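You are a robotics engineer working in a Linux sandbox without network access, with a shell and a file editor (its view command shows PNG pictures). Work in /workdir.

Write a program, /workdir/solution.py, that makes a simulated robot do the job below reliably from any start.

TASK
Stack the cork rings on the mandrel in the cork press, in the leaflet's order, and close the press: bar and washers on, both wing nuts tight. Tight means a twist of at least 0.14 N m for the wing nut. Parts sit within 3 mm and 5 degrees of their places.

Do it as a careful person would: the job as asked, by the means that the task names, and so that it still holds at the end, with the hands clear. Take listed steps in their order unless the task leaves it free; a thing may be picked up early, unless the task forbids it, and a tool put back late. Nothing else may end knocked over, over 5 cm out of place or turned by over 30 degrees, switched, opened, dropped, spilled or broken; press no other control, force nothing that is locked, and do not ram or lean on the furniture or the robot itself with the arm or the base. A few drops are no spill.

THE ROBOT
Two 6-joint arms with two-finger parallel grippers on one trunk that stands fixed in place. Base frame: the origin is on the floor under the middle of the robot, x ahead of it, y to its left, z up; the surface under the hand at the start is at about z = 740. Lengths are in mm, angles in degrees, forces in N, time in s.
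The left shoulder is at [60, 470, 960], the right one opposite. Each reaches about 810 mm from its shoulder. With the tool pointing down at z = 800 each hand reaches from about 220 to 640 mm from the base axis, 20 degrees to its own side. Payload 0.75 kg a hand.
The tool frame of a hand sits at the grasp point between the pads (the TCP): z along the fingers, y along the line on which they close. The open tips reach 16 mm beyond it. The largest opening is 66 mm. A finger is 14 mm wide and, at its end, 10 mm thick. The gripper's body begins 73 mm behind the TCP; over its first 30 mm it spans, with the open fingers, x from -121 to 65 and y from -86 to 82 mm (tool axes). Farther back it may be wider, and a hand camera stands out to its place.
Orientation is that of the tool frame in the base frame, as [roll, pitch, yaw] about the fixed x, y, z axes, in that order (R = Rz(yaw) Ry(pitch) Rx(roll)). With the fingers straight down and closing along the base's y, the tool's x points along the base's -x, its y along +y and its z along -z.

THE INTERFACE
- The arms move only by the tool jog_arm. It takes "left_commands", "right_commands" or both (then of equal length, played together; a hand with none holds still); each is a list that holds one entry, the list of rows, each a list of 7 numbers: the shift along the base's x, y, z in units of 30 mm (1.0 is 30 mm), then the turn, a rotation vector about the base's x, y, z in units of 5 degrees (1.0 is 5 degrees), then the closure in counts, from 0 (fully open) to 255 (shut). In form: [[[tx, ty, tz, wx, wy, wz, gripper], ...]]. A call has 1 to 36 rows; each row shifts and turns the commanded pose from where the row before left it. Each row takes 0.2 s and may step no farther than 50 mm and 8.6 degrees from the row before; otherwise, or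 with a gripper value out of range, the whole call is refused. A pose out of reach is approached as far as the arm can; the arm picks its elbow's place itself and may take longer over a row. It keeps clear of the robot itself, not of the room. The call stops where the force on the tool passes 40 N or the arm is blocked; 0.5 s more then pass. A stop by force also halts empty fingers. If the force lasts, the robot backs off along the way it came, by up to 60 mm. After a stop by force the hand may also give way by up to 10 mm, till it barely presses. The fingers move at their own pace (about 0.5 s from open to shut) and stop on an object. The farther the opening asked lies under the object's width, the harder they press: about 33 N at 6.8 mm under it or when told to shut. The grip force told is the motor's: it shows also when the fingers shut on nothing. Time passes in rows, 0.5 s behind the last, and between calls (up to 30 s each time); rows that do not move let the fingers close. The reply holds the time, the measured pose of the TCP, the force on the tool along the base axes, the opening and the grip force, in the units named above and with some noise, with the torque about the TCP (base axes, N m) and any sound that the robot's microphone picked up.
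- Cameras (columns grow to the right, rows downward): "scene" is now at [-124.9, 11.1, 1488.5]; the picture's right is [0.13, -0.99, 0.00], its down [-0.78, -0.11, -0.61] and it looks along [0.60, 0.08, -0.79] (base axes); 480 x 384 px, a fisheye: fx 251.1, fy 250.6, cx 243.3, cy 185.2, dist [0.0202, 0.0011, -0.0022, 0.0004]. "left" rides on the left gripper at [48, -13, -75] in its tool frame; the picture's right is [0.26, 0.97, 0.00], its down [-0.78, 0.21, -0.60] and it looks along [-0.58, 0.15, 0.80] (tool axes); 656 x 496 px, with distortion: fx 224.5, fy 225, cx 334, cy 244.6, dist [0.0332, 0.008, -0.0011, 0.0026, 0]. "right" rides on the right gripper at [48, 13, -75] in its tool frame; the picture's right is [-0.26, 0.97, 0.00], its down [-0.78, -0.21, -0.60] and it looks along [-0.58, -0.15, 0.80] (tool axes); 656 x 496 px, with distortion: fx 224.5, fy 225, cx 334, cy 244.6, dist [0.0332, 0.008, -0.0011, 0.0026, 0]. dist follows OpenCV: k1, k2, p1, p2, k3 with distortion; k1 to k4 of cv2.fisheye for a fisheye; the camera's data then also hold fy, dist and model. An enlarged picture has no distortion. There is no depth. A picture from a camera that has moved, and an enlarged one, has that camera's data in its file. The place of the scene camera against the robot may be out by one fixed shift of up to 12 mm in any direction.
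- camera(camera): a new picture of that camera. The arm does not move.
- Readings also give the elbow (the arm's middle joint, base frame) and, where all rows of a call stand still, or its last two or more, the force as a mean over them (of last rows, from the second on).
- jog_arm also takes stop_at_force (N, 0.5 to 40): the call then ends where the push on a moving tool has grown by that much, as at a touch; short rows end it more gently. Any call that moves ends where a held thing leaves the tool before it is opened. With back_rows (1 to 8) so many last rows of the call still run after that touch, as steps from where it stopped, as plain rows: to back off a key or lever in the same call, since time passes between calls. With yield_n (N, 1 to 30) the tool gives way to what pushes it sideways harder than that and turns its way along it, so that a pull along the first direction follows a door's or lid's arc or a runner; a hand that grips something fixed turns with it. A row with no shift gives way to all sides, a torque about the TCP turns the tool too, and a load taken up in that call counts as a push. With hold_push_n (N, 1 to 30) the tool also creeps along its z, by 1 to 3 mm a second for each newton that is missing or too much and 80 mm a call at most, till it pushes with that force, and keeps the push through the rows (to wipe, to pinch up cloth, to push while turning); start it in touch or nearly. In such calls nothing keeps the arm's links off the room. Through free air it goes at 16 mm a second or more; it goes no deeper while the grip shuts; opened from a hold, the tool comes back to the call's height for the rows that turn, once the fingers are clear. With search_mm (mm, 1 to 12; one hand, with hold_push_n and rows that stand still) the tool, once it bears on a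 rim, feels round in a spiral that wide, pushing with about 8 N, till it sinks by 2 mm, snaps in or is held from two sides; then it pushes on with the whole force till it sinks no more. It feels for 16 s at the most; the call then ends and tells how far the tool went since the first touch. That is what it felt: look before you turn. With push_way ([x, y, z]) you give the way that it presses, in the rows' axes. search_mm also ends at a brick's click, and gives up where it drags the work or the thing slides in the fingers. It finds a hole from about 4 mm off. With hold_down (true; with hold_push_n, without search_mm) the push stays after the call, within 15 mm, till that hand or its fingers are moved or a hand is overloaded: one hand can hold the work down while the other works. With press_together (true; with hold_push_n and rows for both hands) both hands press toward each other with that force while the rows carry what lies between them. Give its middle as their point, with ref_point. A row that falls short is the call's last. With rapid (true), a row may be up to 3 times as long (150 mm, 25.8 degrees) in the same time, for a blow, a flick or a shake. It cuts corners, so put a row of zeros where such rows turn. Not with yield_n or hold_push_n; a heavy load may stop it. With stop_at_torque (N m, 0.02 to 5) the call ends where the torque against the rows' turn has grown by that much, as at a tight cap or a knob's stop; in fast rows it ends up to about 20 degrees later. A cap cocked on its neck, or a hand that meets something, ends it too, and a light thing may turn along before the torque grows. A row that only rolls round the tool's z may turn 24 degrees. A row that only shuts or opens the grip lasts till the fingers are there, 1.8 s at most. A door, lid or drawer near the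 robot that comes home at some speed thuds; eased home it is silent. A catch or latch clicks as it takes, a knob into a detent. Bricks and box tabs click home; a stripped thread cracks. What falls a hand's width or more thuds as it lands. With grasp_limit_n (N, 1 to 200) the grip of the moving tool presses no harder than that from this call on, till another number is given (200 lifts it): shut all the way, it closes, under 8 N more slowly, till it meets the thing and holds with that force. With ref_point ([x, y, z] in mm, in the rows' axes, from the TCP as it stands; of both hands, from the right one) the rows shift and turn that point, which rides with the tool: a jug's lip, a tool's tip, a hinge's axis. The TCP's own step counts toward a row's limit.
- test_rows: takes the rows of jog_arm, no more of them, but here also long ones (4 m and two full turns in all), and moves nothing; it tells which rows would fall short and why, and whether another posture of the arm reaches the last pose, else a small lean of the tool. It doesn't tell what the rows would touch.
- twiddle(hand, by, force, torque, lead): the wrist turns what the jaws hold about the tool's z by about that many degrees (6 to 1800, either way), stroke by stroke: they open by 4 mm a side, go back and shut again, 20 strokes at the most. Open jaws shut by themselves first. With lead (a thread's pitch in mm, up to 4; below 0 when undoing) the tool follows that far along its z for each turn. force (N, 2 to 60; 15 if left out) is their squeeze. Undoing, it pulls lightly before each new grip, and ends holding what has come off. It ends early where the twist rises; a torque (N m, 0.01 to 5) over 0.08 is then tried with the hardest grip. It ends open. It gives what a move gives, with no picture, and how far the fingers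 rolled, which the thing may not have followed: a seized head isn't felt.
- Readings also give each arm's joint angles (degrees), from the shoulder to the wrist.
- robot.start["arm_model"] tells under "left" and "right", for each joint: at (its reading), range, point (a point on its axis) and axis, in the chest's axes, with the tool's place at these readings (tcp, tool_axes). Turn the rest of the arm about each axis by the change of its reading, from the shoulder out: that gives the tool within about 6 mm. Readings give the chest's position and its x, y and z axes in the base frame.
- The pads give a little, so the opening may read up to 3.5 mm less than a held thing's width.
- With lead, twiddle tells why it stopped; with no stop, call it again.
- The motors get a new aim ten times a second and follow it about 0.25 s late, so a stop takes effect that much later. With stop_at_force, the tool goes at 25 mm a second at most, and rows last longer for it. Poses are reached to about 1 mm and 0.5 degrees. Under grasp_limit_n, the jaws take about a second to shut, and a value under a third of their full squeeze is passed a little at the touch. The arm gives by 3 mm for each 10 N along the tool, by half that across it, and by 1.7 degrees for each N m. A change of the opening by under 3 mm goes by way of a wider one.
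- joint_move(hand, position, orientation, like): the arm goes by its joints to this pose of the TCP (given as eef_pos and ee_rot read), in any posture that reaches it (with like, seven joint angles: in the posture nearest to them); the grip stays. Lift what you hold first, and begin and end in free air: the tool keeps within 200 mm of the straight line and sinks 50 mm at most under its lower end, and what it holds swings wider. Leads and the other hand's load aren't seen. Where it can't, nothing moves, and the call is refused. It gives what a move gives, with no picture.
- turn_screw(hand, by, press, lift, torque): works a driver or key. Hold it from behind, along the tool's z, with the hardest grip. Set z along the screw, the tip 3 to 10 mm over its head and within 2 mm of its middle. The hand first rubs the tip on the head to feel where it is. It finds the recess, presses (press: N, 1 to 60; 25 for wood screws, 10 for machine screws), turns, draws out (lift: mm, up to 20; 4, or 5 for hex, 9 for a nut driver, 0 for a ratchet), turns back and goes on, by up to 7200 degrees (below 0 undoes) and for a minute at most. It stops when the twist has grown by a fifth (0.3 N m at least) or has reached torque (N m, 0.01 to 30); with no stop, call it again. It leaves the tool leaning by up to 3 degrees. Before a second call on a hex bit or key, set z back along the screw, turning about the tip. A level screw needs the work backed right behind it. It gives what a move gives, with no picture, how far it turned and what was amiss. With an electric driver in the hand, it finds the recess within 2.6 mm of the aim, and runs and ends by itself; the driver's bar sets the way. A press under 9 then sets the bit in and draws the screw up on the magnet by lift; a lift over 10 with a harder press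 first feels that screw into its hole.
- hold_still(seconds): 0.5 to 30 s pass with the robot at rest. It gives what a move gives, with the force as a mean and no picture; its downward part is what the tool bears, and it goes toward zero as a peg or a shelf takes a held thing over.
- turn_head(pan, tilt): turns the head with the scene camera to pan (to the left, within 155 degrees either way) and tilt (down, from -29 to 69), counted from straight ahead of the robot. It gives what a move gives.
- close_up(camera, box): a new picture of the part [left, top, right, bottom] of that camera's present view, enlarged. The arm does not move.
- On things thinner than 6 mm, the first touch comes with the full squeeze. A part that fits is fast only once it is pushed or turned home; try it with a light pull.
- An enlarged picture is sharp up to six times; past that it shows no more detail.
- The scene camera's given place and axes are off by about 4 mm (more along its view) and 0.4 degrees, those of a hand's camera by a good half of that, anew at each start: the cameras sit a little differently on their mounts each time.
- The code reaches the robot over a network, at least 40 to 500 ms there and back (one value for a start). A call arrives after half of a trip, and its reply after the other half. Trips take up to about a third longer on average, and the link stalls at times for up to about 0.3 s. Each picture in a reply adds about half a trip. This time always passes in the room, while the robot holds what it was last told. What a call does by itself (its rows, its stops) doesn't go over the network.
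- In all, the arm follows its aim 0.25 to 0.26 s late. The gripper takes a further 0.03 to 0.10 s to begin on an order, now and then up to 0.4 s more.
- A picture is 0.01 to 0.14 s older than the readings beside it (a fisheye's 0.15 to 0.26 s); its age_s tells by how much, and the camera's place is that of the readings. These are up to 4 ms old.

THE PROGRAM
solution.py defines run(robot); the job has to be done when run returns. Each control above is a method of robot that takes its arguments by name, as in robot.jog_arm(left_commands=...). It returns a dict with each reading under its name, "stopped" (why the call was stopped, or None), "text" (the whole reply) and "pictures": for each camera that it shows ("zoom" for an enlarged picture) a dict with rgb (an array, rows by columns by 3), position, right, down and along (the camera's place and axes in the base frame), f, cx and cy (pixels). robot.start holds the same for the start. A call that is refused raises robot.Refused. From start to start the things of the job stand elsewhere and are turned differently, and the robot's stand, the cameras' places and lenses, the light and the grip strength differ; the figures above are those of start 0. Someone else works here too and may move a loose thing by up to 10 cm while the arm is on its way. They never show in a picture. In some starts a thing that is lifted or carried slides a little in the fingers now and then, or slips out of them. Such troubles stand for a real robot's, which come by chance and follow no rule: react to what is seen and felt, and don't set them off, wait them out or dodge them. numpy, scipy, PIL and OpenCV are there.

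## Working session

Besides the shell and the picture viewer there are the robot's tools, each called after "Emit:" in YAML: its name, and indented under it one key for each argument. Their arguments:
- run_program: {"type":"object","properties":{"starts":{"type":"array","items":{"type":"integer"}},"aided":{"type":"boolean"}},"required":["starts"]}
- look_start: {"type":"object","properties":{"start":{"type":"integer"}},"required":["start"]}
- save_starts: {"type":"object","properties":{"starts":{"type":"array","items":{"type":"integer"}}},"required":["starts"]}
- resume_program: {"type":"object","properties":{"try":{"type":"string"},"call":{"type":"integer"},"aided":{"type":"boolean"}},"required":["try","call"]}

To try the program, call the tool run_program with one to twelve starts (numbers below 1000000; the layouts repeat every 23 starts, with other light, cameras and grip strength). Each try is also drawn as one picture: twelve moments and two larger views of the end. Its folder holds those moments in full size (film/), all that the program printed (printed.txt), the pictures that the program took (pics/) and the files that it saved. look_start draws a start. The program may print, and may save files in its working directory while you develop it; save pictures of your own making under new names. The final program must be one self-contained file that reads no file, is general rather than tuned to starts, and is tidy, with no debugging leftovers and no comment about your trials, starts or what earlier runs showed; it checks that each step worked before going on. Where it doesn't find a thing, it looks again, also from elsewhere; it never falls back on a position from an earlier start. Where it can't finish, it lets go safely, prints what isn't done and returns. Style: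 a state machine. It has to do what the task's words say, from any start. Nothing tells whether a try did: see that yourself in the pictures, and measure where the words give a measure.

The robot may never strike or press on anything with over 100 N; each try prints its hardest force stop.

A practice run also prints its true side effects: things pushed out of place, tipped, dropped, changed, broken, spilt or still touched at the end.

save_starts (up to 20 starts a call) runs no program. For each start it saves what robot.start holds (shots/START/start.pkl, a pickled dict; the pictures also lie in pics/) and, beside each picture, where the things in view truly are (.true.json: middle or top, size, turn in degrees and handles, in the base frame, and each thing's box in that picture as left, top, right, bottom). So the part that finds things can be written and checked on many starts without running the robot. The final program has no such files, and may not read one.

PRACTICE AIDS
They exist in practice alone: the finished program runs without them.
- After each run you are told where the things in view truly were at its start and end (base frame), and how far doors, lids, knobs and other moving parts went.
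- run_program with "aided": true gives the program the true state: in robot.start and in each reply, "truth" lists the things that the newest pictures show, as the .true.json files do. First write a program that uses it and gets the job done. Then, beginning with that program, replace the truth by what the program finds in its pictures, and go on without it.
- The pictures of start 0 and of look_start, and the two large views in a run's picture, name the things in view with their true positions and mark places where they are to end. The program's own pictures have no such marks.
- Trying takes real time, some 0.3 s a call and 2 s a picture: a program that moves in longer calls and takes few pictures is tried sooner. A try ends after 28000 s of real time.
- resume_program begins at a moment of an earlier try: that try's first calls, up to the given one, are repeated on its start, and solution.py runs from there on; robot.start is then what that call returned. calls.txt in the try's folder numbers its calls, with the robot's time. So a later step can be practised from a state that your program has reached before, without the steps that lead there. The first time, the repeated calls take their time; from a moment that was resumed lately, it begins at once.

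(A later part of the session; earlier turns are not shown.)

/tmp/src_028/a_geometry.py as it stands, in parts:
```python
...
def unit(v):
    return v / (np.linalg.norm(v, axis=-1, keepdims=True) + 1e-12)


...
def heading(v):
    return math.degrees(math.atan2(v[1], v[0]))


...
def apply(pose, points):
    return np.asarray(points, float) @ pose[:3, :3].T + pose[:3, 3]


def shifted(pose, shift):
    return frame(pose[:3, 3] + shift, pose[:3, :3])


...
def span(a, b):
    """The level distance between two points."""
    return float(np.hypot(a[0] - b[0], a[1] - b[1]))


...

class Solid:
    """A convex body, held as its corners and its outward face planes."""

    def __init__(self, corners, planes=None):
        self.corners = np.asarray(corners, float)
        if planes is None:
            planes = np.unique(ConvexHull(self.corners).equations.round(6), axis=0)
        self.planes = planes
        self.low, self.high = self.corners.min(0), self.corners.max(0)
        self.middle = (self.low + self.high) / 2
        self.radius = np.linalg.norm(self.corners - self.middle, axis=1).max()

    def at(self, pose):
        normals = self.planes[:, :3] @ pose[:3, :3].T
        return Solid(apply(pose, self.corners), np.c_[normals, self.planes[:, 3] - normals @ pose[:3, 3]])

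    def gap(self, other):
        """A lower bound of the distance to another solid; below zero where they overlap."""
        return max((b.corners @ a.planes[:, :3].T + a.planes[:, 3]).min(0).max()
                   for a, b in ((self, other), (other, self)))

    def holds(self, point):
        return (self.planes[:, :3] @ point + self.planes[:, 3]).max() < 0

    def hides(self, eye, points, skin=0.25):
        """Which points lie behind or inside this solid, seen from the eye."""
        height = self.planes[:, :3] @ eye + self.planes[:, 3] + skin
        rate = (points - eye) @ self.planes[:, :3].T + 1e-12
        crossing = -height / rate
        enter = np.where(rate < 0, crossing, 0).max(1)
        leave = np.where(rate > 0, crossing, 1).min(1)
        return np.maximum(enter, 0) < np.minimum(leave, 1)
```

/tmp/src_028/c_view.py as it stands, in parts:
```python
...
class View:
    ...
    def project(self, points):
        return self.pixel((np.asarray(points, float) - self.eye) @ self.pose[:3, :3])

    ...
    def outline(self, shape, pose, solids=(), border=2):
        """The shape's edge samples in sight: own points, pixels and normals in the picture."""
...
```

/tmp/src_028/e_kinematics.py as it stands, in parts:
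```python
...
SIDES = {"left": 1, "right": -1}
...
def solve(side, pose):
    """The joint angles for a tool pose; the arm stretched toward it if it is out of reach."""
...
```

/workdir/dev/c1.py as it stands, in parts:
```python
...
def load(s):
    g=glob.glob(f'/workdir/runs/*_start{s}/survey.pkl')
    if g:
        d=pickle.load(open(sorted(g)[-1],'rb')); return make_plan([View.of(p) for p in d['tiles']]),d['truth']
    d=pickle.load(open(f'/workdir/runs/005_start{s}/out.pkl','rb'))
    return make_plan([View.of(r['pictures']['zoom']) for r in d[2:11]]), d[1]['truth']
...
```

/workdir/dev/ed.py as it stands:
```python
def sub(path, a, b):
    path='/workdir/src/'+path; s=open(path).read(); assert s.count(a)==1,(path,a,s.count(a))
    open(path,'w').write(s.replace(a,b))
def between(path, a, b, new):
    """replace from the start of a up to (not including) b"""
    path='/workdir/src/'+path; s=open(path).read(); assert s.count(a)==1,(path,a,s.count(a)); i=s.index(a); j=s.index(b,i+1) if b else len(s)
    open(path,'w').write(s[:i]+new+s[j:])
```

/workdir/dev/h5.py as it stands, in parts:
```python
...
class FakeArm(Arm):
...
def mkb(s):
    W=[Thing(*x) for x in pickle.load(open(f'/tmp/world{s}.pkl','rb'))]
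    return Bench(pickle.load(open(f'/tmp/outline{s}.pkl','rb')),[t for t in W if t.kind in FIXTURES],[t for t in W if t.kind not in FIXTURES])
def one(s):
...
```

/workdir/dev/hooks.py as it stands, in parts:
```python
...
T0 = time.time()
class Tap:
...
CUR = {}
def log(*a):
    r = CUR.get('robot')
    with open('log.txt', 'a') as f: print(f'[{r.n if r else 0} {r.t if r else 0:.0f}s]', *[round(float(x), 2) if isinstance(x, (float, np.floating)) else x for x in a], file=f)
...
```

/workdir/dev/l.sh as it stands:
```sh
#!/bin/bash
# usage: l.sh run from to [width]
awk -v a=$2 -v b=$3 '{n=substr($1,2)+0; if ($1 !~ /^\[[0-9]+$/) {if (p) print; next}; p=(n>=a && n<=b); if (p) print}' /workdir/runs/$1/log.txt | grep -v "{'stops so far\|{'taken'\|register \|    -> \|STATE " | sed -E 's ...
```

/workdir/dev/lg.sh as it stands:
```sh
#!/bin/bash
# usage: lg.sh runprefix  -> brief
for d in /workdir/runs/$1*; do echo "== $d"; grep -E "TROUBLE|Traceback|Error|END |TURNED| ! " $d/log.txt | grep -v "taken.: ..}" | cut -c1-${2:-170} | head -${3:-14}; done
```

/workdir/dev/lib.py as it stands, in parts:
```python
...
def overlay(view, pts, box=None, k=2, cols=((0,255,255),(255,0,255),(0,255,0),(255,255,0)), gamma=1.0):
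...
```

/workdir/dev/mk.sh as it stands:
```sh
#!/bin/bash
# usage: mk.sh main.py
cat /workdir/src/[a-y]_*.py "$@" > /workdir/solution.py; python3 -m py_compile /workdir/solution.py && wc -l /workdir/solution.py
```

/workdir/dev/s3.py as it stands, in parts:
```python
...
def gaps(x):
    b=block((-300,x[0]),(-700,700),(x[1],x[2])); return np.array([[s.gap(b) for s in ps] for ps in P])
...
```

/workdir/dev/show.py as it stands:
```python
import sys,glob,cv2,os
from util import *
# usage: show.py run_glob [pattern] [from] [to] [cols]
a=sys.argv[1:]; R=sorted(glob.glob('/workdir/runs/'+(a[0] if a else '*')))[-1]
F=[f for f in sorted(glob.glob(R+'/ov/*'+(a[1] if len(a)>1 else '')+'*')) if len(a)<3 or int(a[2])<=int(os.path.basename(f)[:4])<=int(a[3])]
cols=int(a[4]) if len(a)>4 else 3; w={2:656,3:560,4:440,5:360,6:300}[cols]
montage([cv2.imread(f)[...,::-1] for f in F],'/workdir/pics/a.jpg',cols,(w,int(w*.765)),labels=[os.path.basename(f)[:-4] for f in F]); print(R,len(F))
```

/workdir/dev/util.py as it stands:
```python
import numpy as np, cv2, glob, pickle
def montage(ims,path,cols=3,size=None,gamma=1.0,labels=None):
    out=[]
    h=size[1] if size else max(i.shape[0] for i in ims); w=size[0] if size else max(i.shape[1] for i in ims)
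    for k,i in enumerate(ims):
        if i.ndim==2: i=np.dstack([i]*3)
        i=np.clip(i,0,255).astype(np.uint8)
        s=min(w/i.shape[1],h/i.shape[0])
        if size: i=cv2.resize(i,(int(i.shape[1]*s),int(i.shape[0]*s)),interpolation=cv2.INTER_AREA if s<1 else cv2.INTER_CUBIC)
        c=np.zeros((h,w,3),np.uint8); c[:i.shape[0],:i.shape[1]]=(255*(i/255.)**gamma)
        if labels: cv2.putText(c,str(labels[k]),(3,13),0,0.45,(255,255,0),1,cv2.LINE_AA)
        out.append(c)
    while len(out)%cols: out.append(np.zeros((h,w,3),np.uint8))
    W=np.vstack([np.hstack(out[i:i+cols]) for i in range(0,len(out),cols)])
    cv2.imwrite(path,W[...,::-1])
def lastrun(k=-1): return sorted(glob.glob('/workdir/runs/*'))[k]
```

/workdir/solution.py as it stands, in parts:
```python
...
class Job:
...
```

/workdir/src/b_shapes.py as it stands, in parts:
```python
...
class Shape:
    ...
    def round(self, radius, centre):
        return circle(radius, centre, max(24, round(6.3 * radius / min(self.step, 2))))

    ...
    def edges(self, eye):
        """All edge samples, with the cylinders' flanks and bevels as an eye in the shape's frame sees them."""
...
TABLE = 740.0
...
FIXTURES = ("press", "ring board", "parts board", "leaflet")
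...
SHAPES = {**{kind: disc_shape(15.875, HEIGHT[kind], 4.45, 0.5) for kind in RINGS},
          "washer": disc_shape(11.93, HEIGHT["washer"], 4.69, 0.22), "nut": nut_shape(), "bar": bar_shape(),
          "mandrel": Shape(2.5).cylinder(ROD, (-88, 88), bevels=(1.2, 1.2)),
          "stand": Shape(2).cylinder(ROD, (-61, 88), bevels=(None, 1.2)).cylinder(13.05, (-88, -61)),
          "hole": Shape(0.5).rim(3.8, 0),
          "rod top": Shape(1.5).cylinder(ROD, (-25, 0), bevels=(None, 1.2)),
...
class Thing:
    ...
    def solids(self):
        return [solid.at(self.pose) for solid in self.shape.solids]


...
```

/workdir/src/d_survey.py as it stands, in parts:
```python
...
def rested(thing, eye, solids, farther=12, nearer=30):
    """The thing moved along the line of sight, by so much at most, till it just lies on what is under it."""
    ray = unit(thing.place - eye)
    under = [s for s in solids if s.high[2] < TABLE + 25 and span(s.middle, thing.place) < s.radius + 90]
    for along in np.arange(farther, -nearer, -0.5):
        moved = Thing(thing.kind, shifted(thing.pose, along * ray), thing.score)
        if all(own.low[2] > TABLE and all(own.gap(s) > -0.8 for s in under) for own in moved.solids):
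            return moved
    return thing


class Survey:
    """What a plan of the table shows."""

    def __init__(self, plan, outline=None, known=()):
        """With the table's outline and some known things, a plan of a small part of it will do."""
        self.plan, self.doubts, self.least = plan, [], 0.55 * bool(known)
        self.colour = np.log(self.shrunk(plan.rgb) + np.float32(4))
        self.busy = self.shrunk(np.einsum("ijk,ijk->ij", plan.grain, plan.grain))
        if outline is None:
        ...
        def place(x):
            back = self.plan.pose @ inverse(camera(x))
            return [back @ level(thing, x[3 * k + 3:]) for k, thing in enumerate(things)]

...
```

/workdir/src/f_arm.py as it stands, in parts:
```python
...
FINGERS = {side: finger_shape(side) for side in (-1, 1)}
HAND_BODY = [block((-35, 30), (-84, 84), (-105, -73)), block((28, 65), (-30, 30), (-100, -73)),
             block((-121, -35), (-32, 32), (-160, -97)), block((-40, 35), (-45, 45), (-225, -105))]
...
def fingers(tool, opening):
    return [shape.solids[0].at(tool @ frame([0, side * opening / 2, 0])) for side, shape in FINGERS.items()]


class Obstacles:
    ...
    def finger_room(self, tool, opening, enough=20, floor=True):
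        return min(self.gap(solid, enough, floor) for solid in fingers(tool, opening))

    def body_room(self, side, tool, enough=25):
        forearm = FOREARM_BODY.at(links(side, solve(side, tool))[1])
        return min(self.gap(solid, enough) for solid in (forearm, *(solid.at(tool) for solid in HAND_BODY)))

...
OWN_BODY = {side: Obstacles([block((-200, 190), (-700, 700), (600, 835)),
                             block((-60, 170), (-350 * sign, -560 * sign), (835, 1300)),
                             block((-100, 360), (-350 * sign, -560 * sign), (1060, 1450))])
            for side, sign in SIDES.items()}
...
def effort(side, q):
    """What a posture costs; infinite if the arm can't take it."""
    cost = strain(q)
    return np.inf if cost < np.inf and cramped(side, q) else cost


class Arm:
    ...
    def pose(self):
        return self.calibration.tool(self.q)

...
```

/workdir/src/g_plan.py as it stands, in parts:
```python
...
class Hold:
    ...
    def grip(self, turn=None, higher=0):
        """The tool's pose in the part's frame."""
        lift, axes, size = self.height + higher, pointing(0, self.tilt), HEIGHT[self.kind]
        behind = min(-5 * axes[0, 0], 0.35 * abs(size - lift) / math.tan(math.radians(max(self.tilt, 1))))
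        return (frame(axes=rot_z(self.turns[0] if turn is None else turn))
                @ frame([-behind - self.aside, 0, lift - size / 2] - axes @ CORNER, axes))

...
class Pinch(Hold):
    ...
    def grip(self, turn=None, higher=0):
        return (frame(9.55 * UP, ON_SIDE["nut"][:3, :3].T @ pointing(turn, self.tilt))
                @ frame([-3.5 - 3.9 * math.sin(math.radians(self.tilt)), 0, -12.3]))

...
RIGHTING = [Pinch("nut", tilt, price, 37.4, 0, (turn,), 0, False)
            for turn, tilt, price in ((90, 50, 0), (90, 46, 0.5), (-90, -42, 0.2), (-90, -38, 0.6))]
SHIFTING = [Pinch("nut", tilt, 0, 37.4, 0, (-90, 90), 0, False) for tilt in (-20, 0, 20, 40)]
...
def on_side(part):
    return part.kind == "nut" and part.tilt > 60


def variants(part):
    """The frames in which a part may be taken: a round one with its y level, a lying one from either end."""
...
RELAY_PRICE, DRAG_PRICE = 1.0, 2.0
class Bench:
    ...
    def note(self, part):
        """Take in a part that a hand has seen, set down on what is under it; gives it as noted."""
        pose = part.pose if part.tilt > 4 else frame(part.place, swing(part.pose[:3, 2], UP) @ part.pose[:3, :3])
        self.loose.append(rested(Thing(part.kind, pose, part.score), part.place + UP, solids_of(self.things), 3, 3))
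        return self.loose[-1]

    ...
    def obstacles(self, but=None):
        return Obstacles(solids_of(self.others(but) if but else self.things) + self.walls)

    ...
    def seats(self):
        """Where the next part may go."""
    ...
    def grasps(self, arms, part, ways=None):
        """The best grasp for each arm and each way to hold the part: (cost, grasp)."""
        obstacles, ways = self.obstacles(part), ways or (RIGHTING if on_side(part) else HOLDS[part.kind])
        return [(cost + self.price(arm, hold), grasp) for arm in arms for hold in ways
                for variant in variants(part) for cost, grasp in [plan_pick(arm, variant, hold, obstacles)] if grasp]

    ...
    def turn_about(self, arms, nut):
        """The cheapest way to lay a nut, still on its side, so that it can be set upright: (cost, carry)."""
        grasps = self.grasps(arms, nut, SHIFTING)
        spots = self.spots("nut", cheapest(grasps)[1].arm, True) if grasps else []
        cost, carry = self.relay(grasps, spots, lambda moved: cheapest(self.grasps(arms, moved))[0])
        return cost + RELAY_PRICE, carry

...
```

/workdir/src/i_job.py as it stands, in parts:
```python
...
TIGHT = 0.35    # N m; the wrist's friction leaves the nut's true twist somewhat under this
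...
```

```bash
cd /workdir/dev; cat > m3.py <<'E'
from h5 import *
import c1
for s in (12,16):
    b=mkb(s); plan,truth=c1.load(s)
    print(s,[(x['name'][:12],x['centre'],x['tilt']) for x in truth if 'bar' in x['name'] or 'nut' in x['name'] or x['tilt']>5])
    for t in b.things:
        if t.kind in('bar','nut') or t.kind in FIXTURES or t.tilt>5: print('  ',t.kind,t.place.round(),round(t.tilt),t.pose[:3,1].round(2),round(heading(t.pose[:3,0])))
    ims=[]
    for t in b.loose:
        if t.kind=='bar' or on_side(t):
            u=plan.project(t.place); r=150 if t.kind=='bar' else 75
            ims.append(overlay(plan,[plan.outline(t.shape,t.pose)[1][::3]],(u[0]-r*1.3,u[1]-r,u[0]+r*1.3,u[1]+r),300/r,gamma=.7))
    montage(ims,f'/workdir/pics/b{s}.jpg',2,(640,490))
E
OMP_NUM_THREADS=1 python3 m3.py
```

```text
12 [('plain cork r', [530.0, 332.0, 759.0], 19), ('plain cork r', [436.0, 220.0, 758.0], 14), ('press bar', [614.0, -192.0, 763.0], 0)]
   press [477.  25. 740.] 0 [0. 1. 0.] 0
   ring board [483. 309. 740.] 0 [-0.04  1.    0.  ] 3
   parts board [ 574. -233.  740.] 0 [0.09 1.   0.  ] -5
   leaflet [700. 151. 740.] 0 [0.02 1.   0.  ] -1
   bar [ 617. -188.  762.] 1 [ 0.33  0.94 -0.  ] -19
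   plain [440. 226. 756.] 12 [-0.01  0.99 -0.11] 0
   plain [533. 337. 758.] 20 [0.01 1.   0.06] -2
   nut [414. -68. 751.] 124 [-0.56  0.04  0.83] -91
   nut [ 318. -360.  744.] 1 [-0.98 -0.21  0.01] 102
16 [('burl cork ri', [485.0, 139.0, 759.0], 21), ('plain cork r', [408.0, 223.0, 758.0], 13), ('trim cork ri', [453.0, 79.0, 746.0], 12), ('press bar', [385.0, -198.0, 756.0], 10), ('wing nut', [496.0, -174.0, 746.0], 117), ('wing nut', [571.0, -319.0, 749.0], 0)]
   press [431. -35. 740.] 0 [-0.  1.  0.] 0
   ring board [430. 236. 740.] 0 [-0.  1.  0.] 0
   parts board [ 432. -305.  740.] 0 [-0.  1.  0.] 0
   leaflet [699. -92. 740.] 0 [-0.06  1.    0.  ] 3
   bar [ 404. -206.  740.] 9 [-0.86  0.5  -0.13] 60
   red [458.  75. 746.] 12 [-0.    0.98 -0.21] 0
   plain [414. 219. 757.] 13 [ 0.    0.99 -0.11] 1
   burl [490. 135. 759.] 21 [-0.01  0.95  0.32] -3
   nut [ 503. -182.  749.] 117 [-0.13  0.44  0.89] -159
   nut [ 577. -323.  744.] 3 [-0.85  0.52 -0.03] 58
```

View /workdir/pics/b16.jpg

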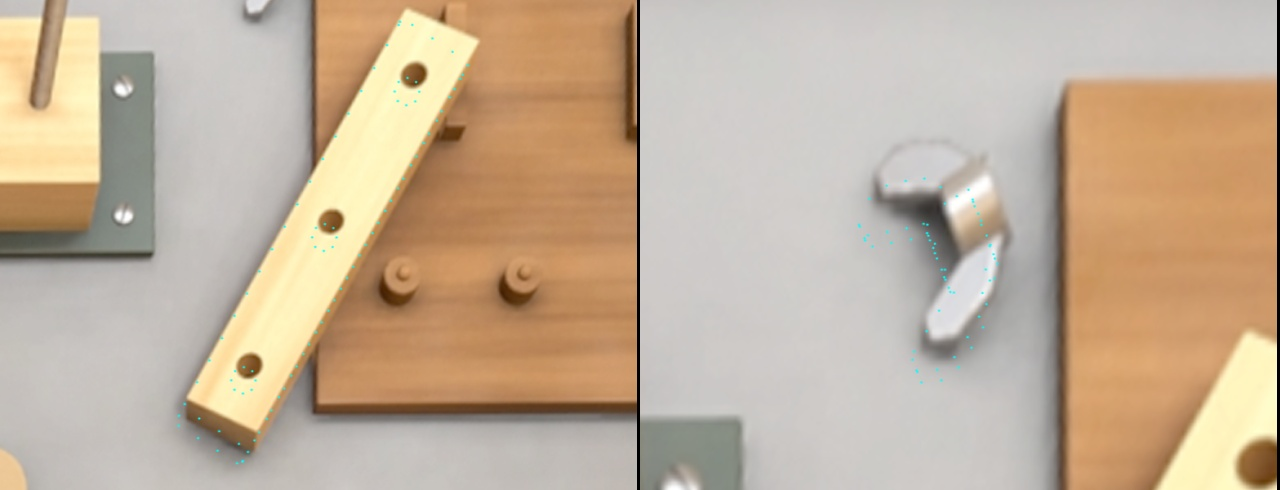

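```bash
cd /workdir/dev; python3 - <<'E'
from ed import *
sub('a_geometry.py','''    def holds(self, point):''','''    def gaps(self, other, shifts):
        """Like gap, for each of these shifts of this solid, and right also where two edges cross."""
        planes = ConvexHull((other.corners[:, None] - self.corners).reshape(-1, 3), qhull_options="QJ").equations
        return (shifts @ planes[:, :3].T + planes[:, 3]).max(1)

    def holds(self, point):''')
between('d_survey.py','''    ray = unit(thing.place - eye)
    under =''','class Survey:','''    shifts = np.arange(farther, -nearer, -0.5)[:, None] * unit(thing.place - eye)
    free = np.ones(len(shifts), bool)
    for own in thing.solids:
        free &= own.low[2] + shifts[:, 2] > TABLE
        for solid in solids:
            if solid.high[2] < TABLE + 25 and own.gap(solid) < max(farther, nearer):
                free &= own.gaps(solid, shifts) > -0.8
    return Thing(thing.kind, shifted(thing.pose, shifts[free][0]), thing.score) if free.any() else thing


''')
sub('g_plan.py','return cost + RELAY_PRICE, carry','return cost + RELAY_PRICE + 4, carry')
E
cat > m4.py <<'E'
from h5 import *
b=mkb(16); arms=[FakeArm(k) for k in SIDES]
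nut=[t for t in b.loose if on_side(t)][0]
b.loose=[nut]
while len(b.placed)<17: b.placed.append(Thing(b.kind,b.seats()[0].pose))
print(nut.pose)
v=variants(nut)[0]; ob=b.obstacles(nut)
for h in SHIFTING+RIGHTING:
  for turn in h.turns:
    t=v.pose@h.grip(turn); print(h.tilt,turn,t[:3,2],[round(effort(a.side,solve(a.side,t)),1) for a in arms],round(ob.body_room('right',t),1),round(ob.finger_room(t,43,floor=False),1),min(s.low[2] for s in fingers(t,43)).round(1))
g=b.grasps(arms,nut,SHIFTING); print([(round(c,1),x.arm.side,x.hold.tilt) for c,x in g])
print(b.turn_about(arms,nut)[0])
E
export OMP_NUM_THREADS=1 OPENBLAS_NUM_THREADS=1; python3 c1.py 16 3 20 | cut -c1-300; python3 m4.py
```

```text
16: 6/31s dz0.9 fix [0.79 0.69 0.7  1.  ] off [ 5.3 -4.2  0.2] n=18 b0.64 p0.67 r0.58 g0.69 w0.52 n0.64 b0.72 m0.74 | ?plain [ 587. -112.  746.] 0.71 | ?red [582. 293. 743.] 0.58
3: 6/20s dz-4.2 fix [0.78 0.73 0.81 1.  ] off [-6.3  0.3  0. ] n=18 b0.79 p0.67 r0.65 g0.76 w0.77 n0.65 b0.77 m0.79 | bar [-3. -0.  2.  6.] 0.77
20: 7/29s dz-11.2 fix [0.76 0.65 0.69 1.  ] off [-3.7 -1.2  0.1] n=18 b0.69 p0.70 r0.70 g0.71 w0.68 n0.58 b0.88 m0.77
[[  -0.94   -0.13   -0.33  503.05]
 [  -0.35    0.44    0.83 -182.16]
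 [   0.04    0.89   -0.46  748.97]
 [   0.      0.      0.      1.  ]]
-20 -90 [ 0.07 -0.29 -0.95] [inf, np.float64(0.5)] -24.1 8.8 739.1
-20 90 [-0.17  0.35 -0.92] [inf, np.float64(0.3)] 25 -7.5 738.9
0 -90 [-0.05  0.03 -1.  ] [inf, np.float64(0.3)] -14.0 -6.6 739.8
0 90 [-0.05  0.03 -1.  ] [inf, np.float64(0.4)] 25 -6.6 739.8
20 -90 [-0.17  0.35 -0.92] [inf, np.float64(0.4)] 5.7 -7.5 738.9
20 90 [ 0.07 -0.29 -0.95] [inf, np.float64(0.7)] -8.2 0.4 739.1
40 -90 [-0.26  0.62 -0.74] [inf, np.float64(0.6)] 18.3 -7.1 739.4
40 90 [ 0.19 -0.58 -0.79] [inf, np.float64(1.6)] -41.6 9.8 739.3
50 90 [ 0.24 -0.7  -0.68] [inf, inf] -67.4 9.9 739.8
46 90 [ 0.22 -0.65 -0.73] [inf, inf] -56.5 9.8 739.6
-42 -90 [ 0.2  -0.6  -0.77] [inf, inf] -50.9 9.8 739.4
-38 -90 [ 0.18 -0.55 -0.81] [inf, np.float64(1.4)] -42.2 9.8 739.2
[]
inf
```

```bash
cd /workdir/dev; python3 - <<'E'
from ed import *
between('a_geometry.py','class Solid:','    def holds(self, point):','''class Solid:
    """A convex body, held as its corners, its outward face planes and the directions of its edges."""

    def __init__(self, corners, planes=None, ways=None):
        self.corners = np.asarray(corners, float)
        if planes is None:
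            planes = np.unique(ConvexHull(self.corners).equations.round(6), axis=0)
            on = np.abs(self.corners @ planes[:, :3].T + planes[:, 3]) < 0.01
            a, b = np.nonzero(np.triu(on.T.astype(int) @ on > 1, 1))
            ways = unit(np.cross(planes[a, :3], planes[b, :3]))
            ways = ways[~np.triu(np.abs(ways @ ways.T) > 0.999, 1).any(0)]
        self.planes, self.ways = planes, ways
        self.low, self.high = self.corners.min(0), self.corners.max(0)

    @cached_property
    def middle(self):
        return (self.low + self.high) / 2

    @cached_property
    def radius(self):
        return np.linalg.norm(self.corners - self.middle, axis=1).max()

    def at(self, pose):
        planes = self.planes.copy()
        planes[:, :3] = self.planes[:, :3] @ pose[:3, :3].T
        planes[:, 3] -= planes[:, :3] @ pose[:3, 3]
        return Solid(apply(pose, self.corners), planes, self.ways @ pose[:3, :3].T)

    def gap(self, other):
        """A lower bound of the distance to another solid; below zero where they overlap."""
        gap = max((b.corners @ a.planes[:, :3].T + a.planes[:, 3]).min(0).max()
                  for a, b in ((self, other), (other, self)))
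        if -20 < gap < 6:
            across = np.cross(self.ways[:, None], other.ways).reshape(-1, 3)
            across = unit(across[np.abs(across).sum(1) > 0.01]).T
            a, b = self.corners @ across, other.corners @ across
            gap = max(gap, (a.min(0) - b.max(0)).max(), (b.min(0) - a.max(0)).max())
        return gap

''')
between('d_survey.py','''    shifts = np.arange(farther, -nearer''','class Survey:','''    ray = unit(thing.place - eye)
    under = [s for s in solids if s.high[2] < TABLE + 25 and span(s.middle, thing.place) < s.radius + 90]
    for along in np.arange(farther, -nearer, -0.5):
        moved = Thing(thing.kind, shifted(thing.pose, along * ray), thing.score)
        if all(own.low[2] > TABLE and all(own.gap(s) > -0.8 for s in under) for own in moved.solids):
            return moved
    return thing


''')
E
export OMP_NUM_THREADS=1 OPENBLAS_NUM_THREADS=1; python3 -c "
from lib import *
print([len(s.ways) for s in (FINGERS[1].solids[0],HAND_BODY[0],SHAPES['red'].solids[0],*SHAPES['nut'].solids)], len(FINGERS[1].solids[0].planes))"
python3 c1.py 16 20 | cut -c1-300; python3 m4.py | tail -14 | sed 's/np.float64//g'
cat > m5.py <<'E'
from h5 import *
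import cProfile,pstats
p=cProfile.Profile(); p.enable(); print(one(16)); p.disable(); pstats.Stats(p).sort_stats('cumtime').print_stats(22)
E
python3 m5.py | cut -c1-160
```

```text
[10, 3, 9, 9, 7, 7] 12
16: 7/31s dz0.9 fix [0.79 0.69 0.7  1.  ] off [ 5.3 -4.2  0.2] n=18 b0.64 p0.67 r0.58 g0.69 w0.52 n0.64 b0.72 m0.74 | ?plain [ 587. -112.  746.] 0.71 | ?red [582. 293. 743.] 0.58
20: 6/28s dz-11.2 fix [0.76 0.65 0.69 1.  ] off [-3.7 -1.2  0.1] n=18 b0.69 p0.70 r0.70 g0.71 w0.68 n0.58 b0.88 m0.77
-20 -90 [ 0.07 -0.29 -0.95] [inf, (0.5)] -24.1 8.8 739.1
-20 90 [-0.17  0.35 -0.92] [inf, (0.3)] 25 -1.1 738.9
0 -90 [-0.05  0.03 -1.  ] [inf, (0.3)] -11.8 9.9 739.8
0 90 [-0.05  0.03 -1.  ] [inf, (0.4)] 25 8.4 739.8
20 -90 [-0.17  0.35 -0.92] [inf, (0.4)] 5.7 -1.1 738.9
20 90 [ 0.07 -0.29 -0.95] [inf, (0.7)] -8.2 9.9 739.1
40 -90 [-0.26  0.62 -0.74] [inf, (0.6)] 18.3 4.3 739.4
40 90 [ 0.19 -0.58 -0.79] [inf, (1.6)] -41.6 9.8 739.3
50 90 [ 0.24 -0.7  -0.68] [inf, inf] -67.4 9.9 739.8
46 90 [ 0.22 -0.65 -0.73] [inf, inf] -56.5 9.8 739.6
-42 -90 [ 0.2  -0.6  -0.77] [inf, inf] -50.9 9.8 739.4
-38 -90 [ 0.18 -0.55 -0.81] [inf, (1.4)] -42.2 9.8 739.2
[((0.7), 'right', 0), ((1.4), 'right', 40)]
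8.935684293340318
16 [431. -35.]  ma:r43 ba:r24a25 wa:r10 wa:DRAGr[  60. -104.](8.6) wa:r20 nu:r10 nu:r0*(9.8)>L nu:r-38*(8.5)>R nu:l49(4.5) 114s
         41773678 function calls (41239971 primitive calls) in 114.129 seconds

   Ordered by: cumulative time
   List reduced from 318 to 22 due to restriction <22>

   ncalls  tottime  percall  cumtime  percall filename:lineno(function)
        1    0.001    0.001  114.466  114.466 /workdir/dev/h5.py:12(one)
       21    0.004    0.000  114.454    5.450 /workdir/src/g_plan.py:462(next_move)
     1071    0.106    0.000  104.566    0.098 /workdir/src/g_plan.py:154(best_posture)
 2548/687    0.075    0.000  103.316    0.150 /workdir/src/g_plan.py:144(cheapest)
     8106    0.074    0.000   99.839    0.012 /workdir/src/g_plan.py:156(rest)
   294214    6.461    0.000   56.095    0.000 /workdir/src/f_arm.py:43(distance)
   145450    1.722    0.000   51.955    0.000 /workdir/src/f_arm.py:48(gap)
947227/643849    0.758    0.000   51.822    0.000 {built-in method builtins.min}
    19802    0.274    0.000   48.403    0.002 /workdir/src/f_arm.py:57(body_room)
        1    0.007    0.007   44.679   44.679 /workdir/src/g_plan.py:438(drag)
   647340    2.022    0.000   43.694    0.000 /workdir/src/f_arm.py:46(<genexpr>)
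   353155    4.745    0.000   41.674    0.000 /workdir/src/a_geometry.py:130(gap)
      438    0.048    0.000   39.407    0.090 /workdir/src/g_plan.py:212(plan_place)
       21    0.004    0.000   38.791    1.847 /workdir/src/g_plan.py:388(servings)
      653    0.086    0.000   36.930    0.057 /workdir/src/g_plan.py:166(plan_pick)
898191/669746    1.058    0.000   35.034    0.000 {built-in method builtins.max}
     2708    0.010    0.000   30.503    0.011 /workdir/src/g_plan.py:215(<lambda>)
     2708    0.350    0.000   30.493    0.011 /workdir/src/g_plan.py:197(descent)
        2    0.042    0.021   29.772   14.886 /workdir/src/g_plan.py:232(plan_hook)
     2560    0.102    0.000   26.130    0.010 /workdir/src/g_plan.py:172(extra)
     2742    0.031    0.000   25.188    0.009 /workdir/src/g_plan.py:228(hand_cost)
     1310    0.004    0.000   25.020    0.019 /workdir/src/g_plan.py:237(<lambda>)
```

```bash
cd /workdir/dev; sed -i 's/, 0, -12.3\]))/, 0, -12.7]))/' ../src/g_plan.py
cat > x5.py <<'E'
def run(robot):
    CUR['limit'] = 4200
    robot = CUR['robot'] = Tap(robot); job = Job(robot)
    if int(robot.start['left_eef_pos'][0]) % 3 == 0: globals()['TIGHT'] = 0.9
    log('TIGHT', TIGHT)
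    try: job.run()
    except Exception: log(traceback.format_exc()); print('CRASH')
    log('END', len(job.bench.placed), job.done, 'real', time.time() - T0, 'cpu', time.process_time(), 'mem', resource.getrusage(resource.RUSAGE_SELF).ru_maxrss)
E
./mk.sh hooks.py x5.py; python3 -m pyflakes ../solution.py 2>&1 | head
free -m; df -h /workdir | tail -1
```

```text
2714 /workdir/solution.py
python3.13: No module named pyflakes
               total        used        free      shared  buff/cache   available
Mem:            3987         349        3529          13         336        3638
Swap:              0           0           0
/dev/vda        252G  2.9G   79G   4% /
```

Emit:
run_program:
  starts: [23,24,26,28,33,35,39,42]

```text
start 23: the simulator could not run this start; take another

start 24: the simulator could not run this start; take another

start 26: the simulator could not run this start; take another

start 28: the simulator could not run this start; take another

start 33: the simulator could not run this start; take another

start 35: the simulator could not run this start; take another

start 39: the simulator could not run this start; take another

start 42: the simulator could not run this start; take another
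```

```bash
cd /workdir; dev/lg.sh 030 150 12
```

```text
== /workdir/runs/030_start23
[400 762s] TROUBLE the plain didn't go on
[425 805s] TROUBLE the red isn't where it was seen
== /workdir/runs/030_start24
== /workdir/runs/030_start26
[333 668s] TROUBLE the plain didn't go on
== /workdir/runs/030_start28
[256 572s] TROUBLE the plain isn't where it was seen
== /workdir/runs/030_start33
[77 178s] TROUBLE the mandrel didn't go on
[111 231s] TROUBLE the burl didn't go on
[216 420s] TROUBLE the plain didn't go on
[389 720s] TROUBLE the plain didn't go on
== /workdir/runs/030_start35
[296 537s] TROUBLE the green didn't go on
[411 728s] TROUBLE the fingers didn't get round the red
== /workdir/runs/030_start39
[253 539s] TROUBLE the plain didn't go on
== /workdir/runs/030_start42
[77 161s] TROUBLE the mandrel didn't go on
[458 858s] TROUBLE the plain has gone astray
```

```bash
cd /workdir; for d in runs/030*; do echo "== $d $(ls $d | tr '\n' ' ') $(stat -c %y $d/log.txt | cut -c12-19)"; tail -n 2 $d/log.txt | cut -c1-160; done; ps aux --sort=-rss | head -6 | cut -c1-170; free -m; dmesg 2>/dev/null | tail -5; cat /sys/fs/cgroup/memory.events 2>/dev/null
```

```text
== runs/030_start23 ck leads.txt log.txt ov pics printed.txt solution.py  14:10:20
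[440 821s] MOVE right red [629.14 -31.79 743.55] 3.15 43 0 31.7 45.7 0 to [478.73  24.08 887.47]
[440 821s] STATE SIGHT
== runs/030_start24 ck leads.txt log.txt ov pics printed.txt solution.py  14:10:15
[342 779s] gripped 30.5 26.9
[343 781s] STATE HOVER
== runs/030_start26 ck leads.txt log.txt ov pics printed.txt solution.py  14:10:15
[444 890s]   sink 3.0 -> [-0.83  0.29  2.84] miss [-0.92  0.4 ] 1.19 0
[445 892s]   sink 3.0 -> [-0.07  0.05  2.66] miss [-0.15  0.15] 2.71 0
== runs/030_start28 ck leads.txt log.txt ov pics printed.txt solution.py  14:10:16
[403 878s] mouth 0.67 35 [0.07 0.27 0.  ]
[403 878s] STATE INSERT
== runs/030_start33 ck leads.txt log.txt ov pics printed.txt solution.py  14:10:12
[484 874s] gripped 30.5 22.1
[485 876s] STATE HOVER
== runs/030_start35 ck leads.txt log.txt ov pics printed.txt solution.py  14:10:09
[521 914s] down 0 [-0.35  1.15 -0.19] 0.93
[521 914s] STATE RELEASE
== runs/030_start39 ck leads.txt log.txt ov pics printed.txt solution.py  14:10:11
[441 882s]   sink -12.08 -> [ -0.83  -0.85 -11.51] miss [-0.56 -1.3 ] 2.44 0
[442 882s] inspect 0.84 [ 0.11 -0.02 -0.14  0.04  0.09 -0.01] 30.0
== runs/030_start42 ck leads.txt log.txt ov pics printed.txt solution.py  14:10:29
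[472 873s] MOVE right plain [631.51 -99.65 756.32] 86.71 58 0 31.7 45.7 0 to [480.46 -88.75 877.95]
[472 873s] STATE SIGHT
USER       PID %CPU %MEM    VSZ   RSS TTY      STAT START   TIME COMMAND
root         1  0.4  0.3  68260 13724 ?        S<Ll 06:20   2:10 /process_api --firecracker-init --addr 0.0.0.0:2024 --max-ws-buffer-size 32768 --block-local-connections 
agent     7276  0.0  0.1   7112  4232 ?        R    14:12   0:00 ps aux --sort=-rss
agent      446  0.0  0.0   6056  3520 ?        Ss   06:20   0:01 bash /dev/fd/3
agent     7278  0.0  0.0   7696  3440 ?        S    14:12   0:00 cut -c1-170
               total        used        free      shared  buff/cache   available
Mem:            3987         268        3813          13          57        3718
Swap:              0           0           0
```

```bash
cd /workdir; for s in 23 26 33 35 39; do echo "== $s"; for n in $(grep "didn't go on" runs/030_start$s/log.txt | sed -E 's/^\[([0-9]+).*/\1/'); do dev/l.sh 030_start$s $((n-12)) $((n+8)) 130 | awk '/mouth/{c++} {print}' | grep -v "gripped\|at part\|sight\|MOVE" | head -16; echo --; done; done | head -150
```

```text
== 23
396 inspect 0.92 [-0.47 -0.16 0.01 0.02 -0.2 -0.02] 30.9
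396 mouth 0.87 56 [1.19 1.21 0.]
397 near [-0.95 -0.25 9.71] 2.49
398 sink 3.0 -> [0.13 0. 2.16] miss [0.07 -0.06] 2.6 0
399 sink -4.0 -> [1.88 0.71 0.83] miss [1.86 0.69] 5.18 3.5
400 inspect 0.9 [0. 0.01 0.01 -0.01 0.02 0.] 30.9
400 TROUBLE the plain didn't go on
404 inspect 0.93 [0. -0.02 0. 0.01 0. -0.01] 30.9
404 mouth 0.8 56 [0.12 -1.23 -0.02]
405 near [-0.86 -1.61 3.03] 1.93
406 sink 3.0 -> [-0.44 -0.62 3.71] miss [-0.55 -0.74] -0.02 0
407 sink 3.0 -> [-0.19 -0.41 3.91] miss [-0.31 -0.54] 0.26 0
408 sink -4.0 -> [-0.38 0.48 3.14] miss [-0.47 0.38] 0.96 0
--
== 26
325 inspect 0.74 [-0.18 0.11 -0.31 0.01 -0.16 0.] 30.7
325 mouth 0.59 56 [0.39 2.02 -0.01]
326 near [-1.52 0.34 2.44] 0.83
327 sink 3.0 -> [0.86 0.29 3.98] miss [0.73 0.44] -0.47 0
328 sink 3.0 -> [-0.61 1.64 -1.38] miss [-0.56 1.59] 1.17 0
329 sink -5.38 -> [1.59 -2.1 0.47] miss [1.57 -2.08] 0.31 7.69
330 sink -4.0 -> [2.04 -2.09 -0.51] miss [2.06 -2.11] 3.84 10.2
331 sink -4.51 -> [2.01 -2.29 -0.06] miss [2.02 -2.29] 2.77 15.11
332 sink -4.06 -> [1.74 -1.57 -0.4] miss [1.75 -1.59] 7.87 18.43
333 inspect 0.76 [0.02 -0. -0.23 0.18 1.92 -0.08] 30.7
333 TROUBLE the plain didn't go on
337 inspect 0.76 [-0.05 0.01 0.09 -0.1 0.07 0.05] 30.7
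337 mouth 0.8 56 [0.61 0.52 -0.01]
338 near [0.05 -0.52 10.51] 2.51
339 sink 3.0 -> [-0.66 0.6 2.9] miss [-0.74 0.71] 3.09 0
340 sink 3.0 -> [-1. 0.06 0.96] miss [-1.03 0.1] 0.09 0
--
== 33
68 inspect 0.92 [1.2 -0.24 1.09 0.25 -0.24 0.] 5.2
68 mouth 0.3 48 [-0.04 -0.53 -0.06]
69 near [1. 2.71 7.91] -0.56
70 sink 3.0 -> [1.6 2.72 5.5] miss [0.8 1.12] 0.66 0
71 sink 3.0 -> [2.46 1.56 2.53] miss [2.09 0.82] -0.1 0
72 sink 3.0 -> [2.31 1.26 1.55] miss [2.08 0.81] -0.03 0
73 sink -4.0 -> [1.7 1.27 -0.61] miss [1.79 1.45] 3.48 1.23
74 sink -4.61 -> [1.41 1.21 -0.8] miss [1.53 1.44] 5.46 4.85
75 sink -4.8 -> [1.06 1.53 -1.39] miss [1.27 1.93] 7.33 7.66
76 sink -5.39 -> [1.94 1.29 -1.15] miss [2.11 1.63] 9.01 12.14
77 inspect 0.94 [0.48 0.22 0.48 0.61 -0.05 -0.] 5.2
77 touch [-1.86 0.25 1.82] [0.13 1.07 0.]
77 TROUBLE the mandrel didn't go on
81 inspect 0.95 [-0.04 -0.24 -0.22 -0.65 -0.21 0.] 5.2
81 mouth 0.26 48 [0.5 -0.07 -0.02]
82 near [3.83 4.07 14.39] 2.05
--
106 inspect 0.82 [-0.46 -0.17 0.13 0.15 -0.01 -0.1] 30.6
106 mouth 0.49 56 [-1.63 0.62 -0.01]
107 near [1.94 -0.96 8.64] 2.66
108 sink 3.0 -> [-2.14 0.24 1.32] miss [-2.17 0.18] 1.22 0
109 sink -4.0 -> [-0.94 0.78 -1.77] miss [-0.9 0.86] 3.27 0
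110 sink -7.77 -> [0.96 1.26 -1.54] miss [0.99 1.32] 5.79 6.46
111 inspect 0.84 [0.04 0.02 -0.1 0.03 -0.01 -0.02] 30.6
111 TROUBLE the burl didn't go on
115 inspect 0.85 [-0.02 -0. 0.05 -0.05 -0.02 0.04] 30.6
115 mouth 0.62 56 [-0.55 0.58 -0.02]
116 near [-0.47 -0.99 4.74] 2.46
117 sink 3.0 -> [0.69 0.53 5.01] miss [0.57 0.3] 2.63 0
118 sink -4.0 -> [-0.19 -1.25 -0.79] miss [-0.18 -1.22] 2.27 0
119 sink -4.79 -> [-0.43 -1.66 -6.67] miss [-0.26 -1.35] 0.02 0
--
210 inspect 0.86 [-0.88 -0.16 0.27 -0.03 0.04 0.02] 30.8
210 mouth 0.48 56 [-1.37 0.38 -0.01]
211 near [1.87 -0.11 10.03] 3.12
212 sink 3.0 -> [-0.61 -0.04 1.3] miss [-0.64 -0.1] 2.67 0
213 sink -4.0 -> [0.49 1.39 -0.39] miss [0.5 1.41] 4.11 1.91
214 sink -4.39 -> [0.91 0.74 -1.09] miss [0.94 0.79] 4.68 4.52
215 sink -5.09 -> [1.83 0.82 -0.5] miss [1.84 0.84] 8.02 9.69
216 inspect 0.82 [0.03 0.03 -0.1 0. -0.12 -0.] 30.8
216 TROUBLE the plain didn't go on
220 inspect 0.85 [-0.03 -0.02 0.09 0. -0.05 -0.] 30.8
220 mouth 0.83 56 [0.65 -0.03 -0.01]
221 near [0.12 -1.91 10.61] 3.17
222 sink 3.0 -> [0.22 -0.69 1.59] miss [0.18 -0.76] 3.44 0
223 sink -4.0 -> [0.76 0.35 -3.35] miss [0.84 0.49] 1.86 0
224 sink -9.35 -> [-0.23 -0.65 -9.71] miss [0. -0.24] 1.52 0
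--
380 inspect 0.79 [-0.09 0.19 -0.04 -1.92 -3.42 0.88] 30.7
380 mouth 0.49 34 [-1.04 0.53 -0.01]
381 near [0.83 0. 6.68] -2.48
382 sink 3.0 -> [0.33 -0.98 5.75] miss [0.17 -0.74] 0.79 0
383 sink 3.0 -> [-1.21 1.31 1.67] miss [-1.26 1.38] 1.01 0
384 sink -4.0 -> [-0.01 0.3 -0.05] miss [-0.01 0.3] 2.85 2.23
385 sink -4.05 -> [0.07 -0.45 0.18] miss [0.06 -0.44] 3.03 6.69
386 sink -4.0 -> [-0.85 0.41 -0.22] miss [-0.84 0.4] 3.65 10.07
387 sink -4.22 -> [-0.73 0.17 -0.16] miss [-0.73 0.17] 4.74 14.2
388 sink -4.16 -> [1.16 -0.65 -0.19] miss [1.16 -0.66] 4.76 18.13
389 inspect 0.78 [-0.05 0.01 -0. 0.13 -0.51 -0.02] 30.7
389 TROUBLE the plain didn't go on
394 inspect 0.78 [-0.07 0.04 0.15 -0.01 -0.06 0.01] 30.7
394 mouth 0.85 50 [1.73 -2.48 -0.01]
395 near [0.5 0.92 12.44] 2.84
396 sink 3.0 -> [-2.25 -1.18 0.36] miss [-2.25 -1.17] 2.82 0
--
== 35
290 inspect 0.89 [0.02 0.2 -0.1 -0.04 0.08 0.02] 30.0
290 mouth 0.83 56 [0.28 0.32 -0.01]
291 near [-0.94 -0.71 5.6] 3.09
292 sink 3.0 -> [-0.92 0.52 0.78] miss [-0.94 0.55] 0.48 0
293 sink -4.0 -> [1.15 -1.69 0.01] miss [1.15 -1.69] 3.95 3.23
294 sink -4.0 -> [1.97 -1.04 0.53] miss [1.95 -1.02] 4.0 8.28
295 sink -4.0 -> [0.66 -2.4 0.77] miss [0.63 -2.38] 7.96 13.3
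296 inspect 0.89 [0.02 -0.01 -0.06 -0.01 0.21 0.] 30.0
296 TROUBLE the green didn't go on
300 inspect 0.9 [-0.01 0.01 0.04 -0.16 0.57 0.07] 30.0
300 mouth 0.82 56 [-0.51 -0.29 -0.02]
301 near [-0.13 -1. 7.72] 0.67
302 sink 3.0 -> [-1.02 0.09 5.21] miss [-1.18 0.26] 1.69 0
303 sink 3.0 -> [0.56 -0.68 4.46] miss [0.42 -0.54] -0.01 0
304 sink -4.0 -> [0.18 0.87 -4.81] miss [0.33 0.72] -1.15 0
--
== 39
245 inspect 0.9 [-0.86 -0.08 -0.38 -0.09 -0.06 0.04] 29.9
245 mouth 0.61 56 [-6.42 -3.63 0.01]
246 near [-0.01 -0.41 6.28] 0.31
247 sink 3.0 -> [-1.28 0.46 4.51] miss [-1.43 0.32] 1.43 0
248 sink 3.0 -> [-0.13 1.28 4.] miss [-0.27 1.15] 1.5 0
249 sink 3.0 -> [0.25 0.83 3.84] miss [0.11 0.7] 2.24 0
250 sink -4.0 -> [-1.14 0.9 -0.08] miss [-1.13 0.9] 3.76 0
251 sink -4.08 -> [1.18 1.74 -0.28] miss [1.19 1.75] 4.73 3.61
252 sink -4.28 -> [0.87 1.6 -0.87] miss [0.9 1.63] 7.55 6.43
253 inspect 0.88 [-0.03 0.01 0.02 0.02 -0.05 -0.01] 29.9
253 TROUBLE the plain didn't go on
258 inspect 0.92 [0.02 -0.02 0. -0.02 0. 0.01] 29.9
258 mouth 0.81 56 [0.74 0.3 -0.01]
259 near [0.09 0.81 6.14] 2.88
260 sink 3.0 -> [-0.4 -0.49 2.37] miss [-0.48 -0.56] 2.01 0
261 sink -4.0 -> [-0.85 -1.02 -6.1] miss [-0.63 -0.83] -0.48 0
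--
```

```bash
cd /workdir; dev/l.sh 030_start23 418 441 260; echo; dev/l.sh 030_start28 250 285 260 | head -12; echo; dev/l.sh 030_start35 400 425 200 | head -16; echo; dev/l.sh 030_start42 440 473 260; grep -h "DRAG\|hooked\|dragged" runs/030*/log.txt | grep -v STATE | sed -E 's/ +/ /g'; cd dev; python3 show.py 030_start42 '' 440 460 3
```

```text
418 fitted plain 0.87 [0.01 -0.36 0.56] 878.12 0.1 -10.13
418 PLACED plain 11 0.87 [0.01 -0.36 0.56 0.07 0.11 0.]
418 move red 3.78 [3.78 6.44] 0.52
418 MOVE left red [623.78 27.72 743.12] 1.53 43 0 31.7 45.7 0 to [478.73 24.08 887.47]
425 sight red 0.13 [-4.48 -11.58 16.67 31.09 0.04 -0.81] [619.3 16.14 759.8] 30.81
425 TROUBLE the red isn't where it was seen
440 found [('bar', 322.0, -26.0, 748.0, 1, 0.9), ('burl', 626.0, 227.0, 746.0, 0, 0.65), ('red', 629.0, -32.0, 744.0, 3, 0.56), ('washer', 596.0, -200.0, 742.0, 2, 0.65), ('nut', 409.0, 42.0, 745.0, 2, 0.63), ('washer', 530.0, -286.0, 749.0, 12, 0.63), ('nut',
440 move red 3.06 [3.06 5.3] 0.37
440 MOVE right red [629.14 -31.79 743.55] 3.15 43 0 31.7 45.7 0 to [478.73 24.08 887.47]

251 fitted red 0.83 [-1.35 0.3 0.5] 798.76 0.35 20.14
251 PLACED red 4 0.83 [-1.35 0.3 0.5 -0.29 0.27 -0.]
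251 move plain 1.44 [1.44] 0.9
251 MOVE right plain [353.29 -122.89 746.27] 0.48 15 0 31.7 45.7 0 to [476.4 -84.35 808.1]
256 sight plain 0.1 [16.18 8.08 12.82 7.07 43.85 -0.3] [369.47 -114.81 759.09] 44.14
256 TROUBLE the plain isn't where it was seen
270 found [('bar', 373.0, -220.0, 747.0, 1, 0.88), ('green', 336.0, -30.0, 743.0, 1, 0.77), ('plain', 434.0, 401.0, 746.0, 0, 0.77), ('plain', 406.0, -1.0, 746.0, 0, 0.76), ('plain', 319.0, -164.0, 746.0, 1, 0.76), ('plain', 612.0, 185.0, 746.0, 0, 0.75), ('pl
270 move plain 1.51 [1.51] 0.9
270 MOVE right plain [406.29 -0.8 746.01] 0.12 34 0 31.7 45.7 0 to [476.4 -84.35 808.1]
275 sight plain 0.82 [0.15 0.04 0.59 0.12 -0.43 0.] [406.44 -0.77 746.6] 0.51
277 sight plain 0.82 [-0.42 0.28 0.08 -0.01 0.11 -0.] [406.03 -0.48 746.67] 0.4
280 at part [-0.05 0.1 -0.41 -0.29 -0.07 0.03] 0.01

402 fitted plain 0.91 [-0.68 0.35 0.07] 877.85 0.05 79.91
402 PLACED plain 11 0.91 [-0.68 0.35 0.07 -0.01 -0.07 0.]
402 move red 0.91 [0.91] 0.35
402 MOVE left red [332.12 223.02 743.15] 1.71 25 0 31.7 45.7 0 to [475.9 20.91 887.48]
407 sight red 0.9 [-0.48 -0.08 0.21 0.97 -1.39 -0.] [331.64 222.93 743.36] 0.15
409 sight red 0.82 [0.67 -0.35 0.72 -0.18 -0.09 0.] [332.31 222.59 744.08] 0.06
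411 at part [-1.79 3.17 -2.2 0.34 -0.02 0.31] 7.09
411 TROUBLE the fingers didn't get round the red
412 move red 1.09 [1.09] 0.43
412 MOVE left red [331.64 222.93 742.86] 0.0 34 0 31.7 45.7 0 to [475.9 20.91 887.48]
416 sight red 0.86 [0.03 -0.02 0.51 0.11 -0.01 0.] [331.67 222.91 743.36] 0.11
418 sight red 0.81 [-0.12 0.11 0.27 -0.04 0.01 0.] [331.55 223.02 743.64] 0.07
419 at part [-0.67 0.3 -0.56 0.37 0.01 0.31] 0.16
420 gripped 29.8 33.6

440 down 50.92 [-0.92 -0.2 46.5] -2.58
444 fitted plain 0.85 [-0.83 -0.57 -0.38] 864.87 0.39 9.71
444 PLACED plain 10 0.85 [-0.83 -0.57 -0.38 -0.36 -0.13 0.]
444 move plain 7.06 [inf inf 7.06] 0.58
444 MOVE right plain [618.28 -42.42 746.33] 1.0 DRAG [15.63 -88.63 0.]
451 sight plain 0.91 [-1.21 1.01 -1.22 0.25 1.23 0.] [617.07 -41.41 745.11] 0.33
453 hooked [2.36 3.3 8.78] 7.15
455 dragged [14.63 -77.58 -3.73] 0.81
458 sight plain 0.28 [11.17 2.15 23.12 1.56 28.94 0.] [642.88 -116.85 769.12] 28.98
458 TROUBLE the plain has gone astray
472 found [('bar', 597.0, -236.0, 749.0, 2, 0.64), ('burl', 688.0, 179.0, 746.0, 0, 0.65), ('red', 558.0, 12.0, 743.0, 2, 0.64), ('plain', 632.0, -100.0, 756.0, 87, 0.47), ('washer', 350.0, -139.0, 741.0, 0, 0.72), ('nut', 342.0, -417.0, 744.0, 1, 0.69), ('nut
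472 move plain 4.16 [4.16 6.03] 0.28
472 MOVE right plain [631.51 -99.65 756.32] 86.71 58 0 31.7 45.7 0 to [480.46 -88.75 877.95]
[409 799s] MOVE left red [472.71 46.45 746.01] 11.73 DRAG [ 5.21 29.54 0. ]
[418 845s] hooked [-0.29 -1.71 1.38] 7.39
[420 849s] dragged [ 2.89 21.22 1.1 ] 3.81
[444 814s] MOVE right plain [618.28 -42.42 746.33] 1.0 DRAG [ 15.63 -88.63 0. ]
[453 848s] hooked [2.36 3.3 8.78] 7.15
[455 854s] dragged [ 14.63 -77.58 -3.73] 0.81
/workdir/runs/030_start42 4
```

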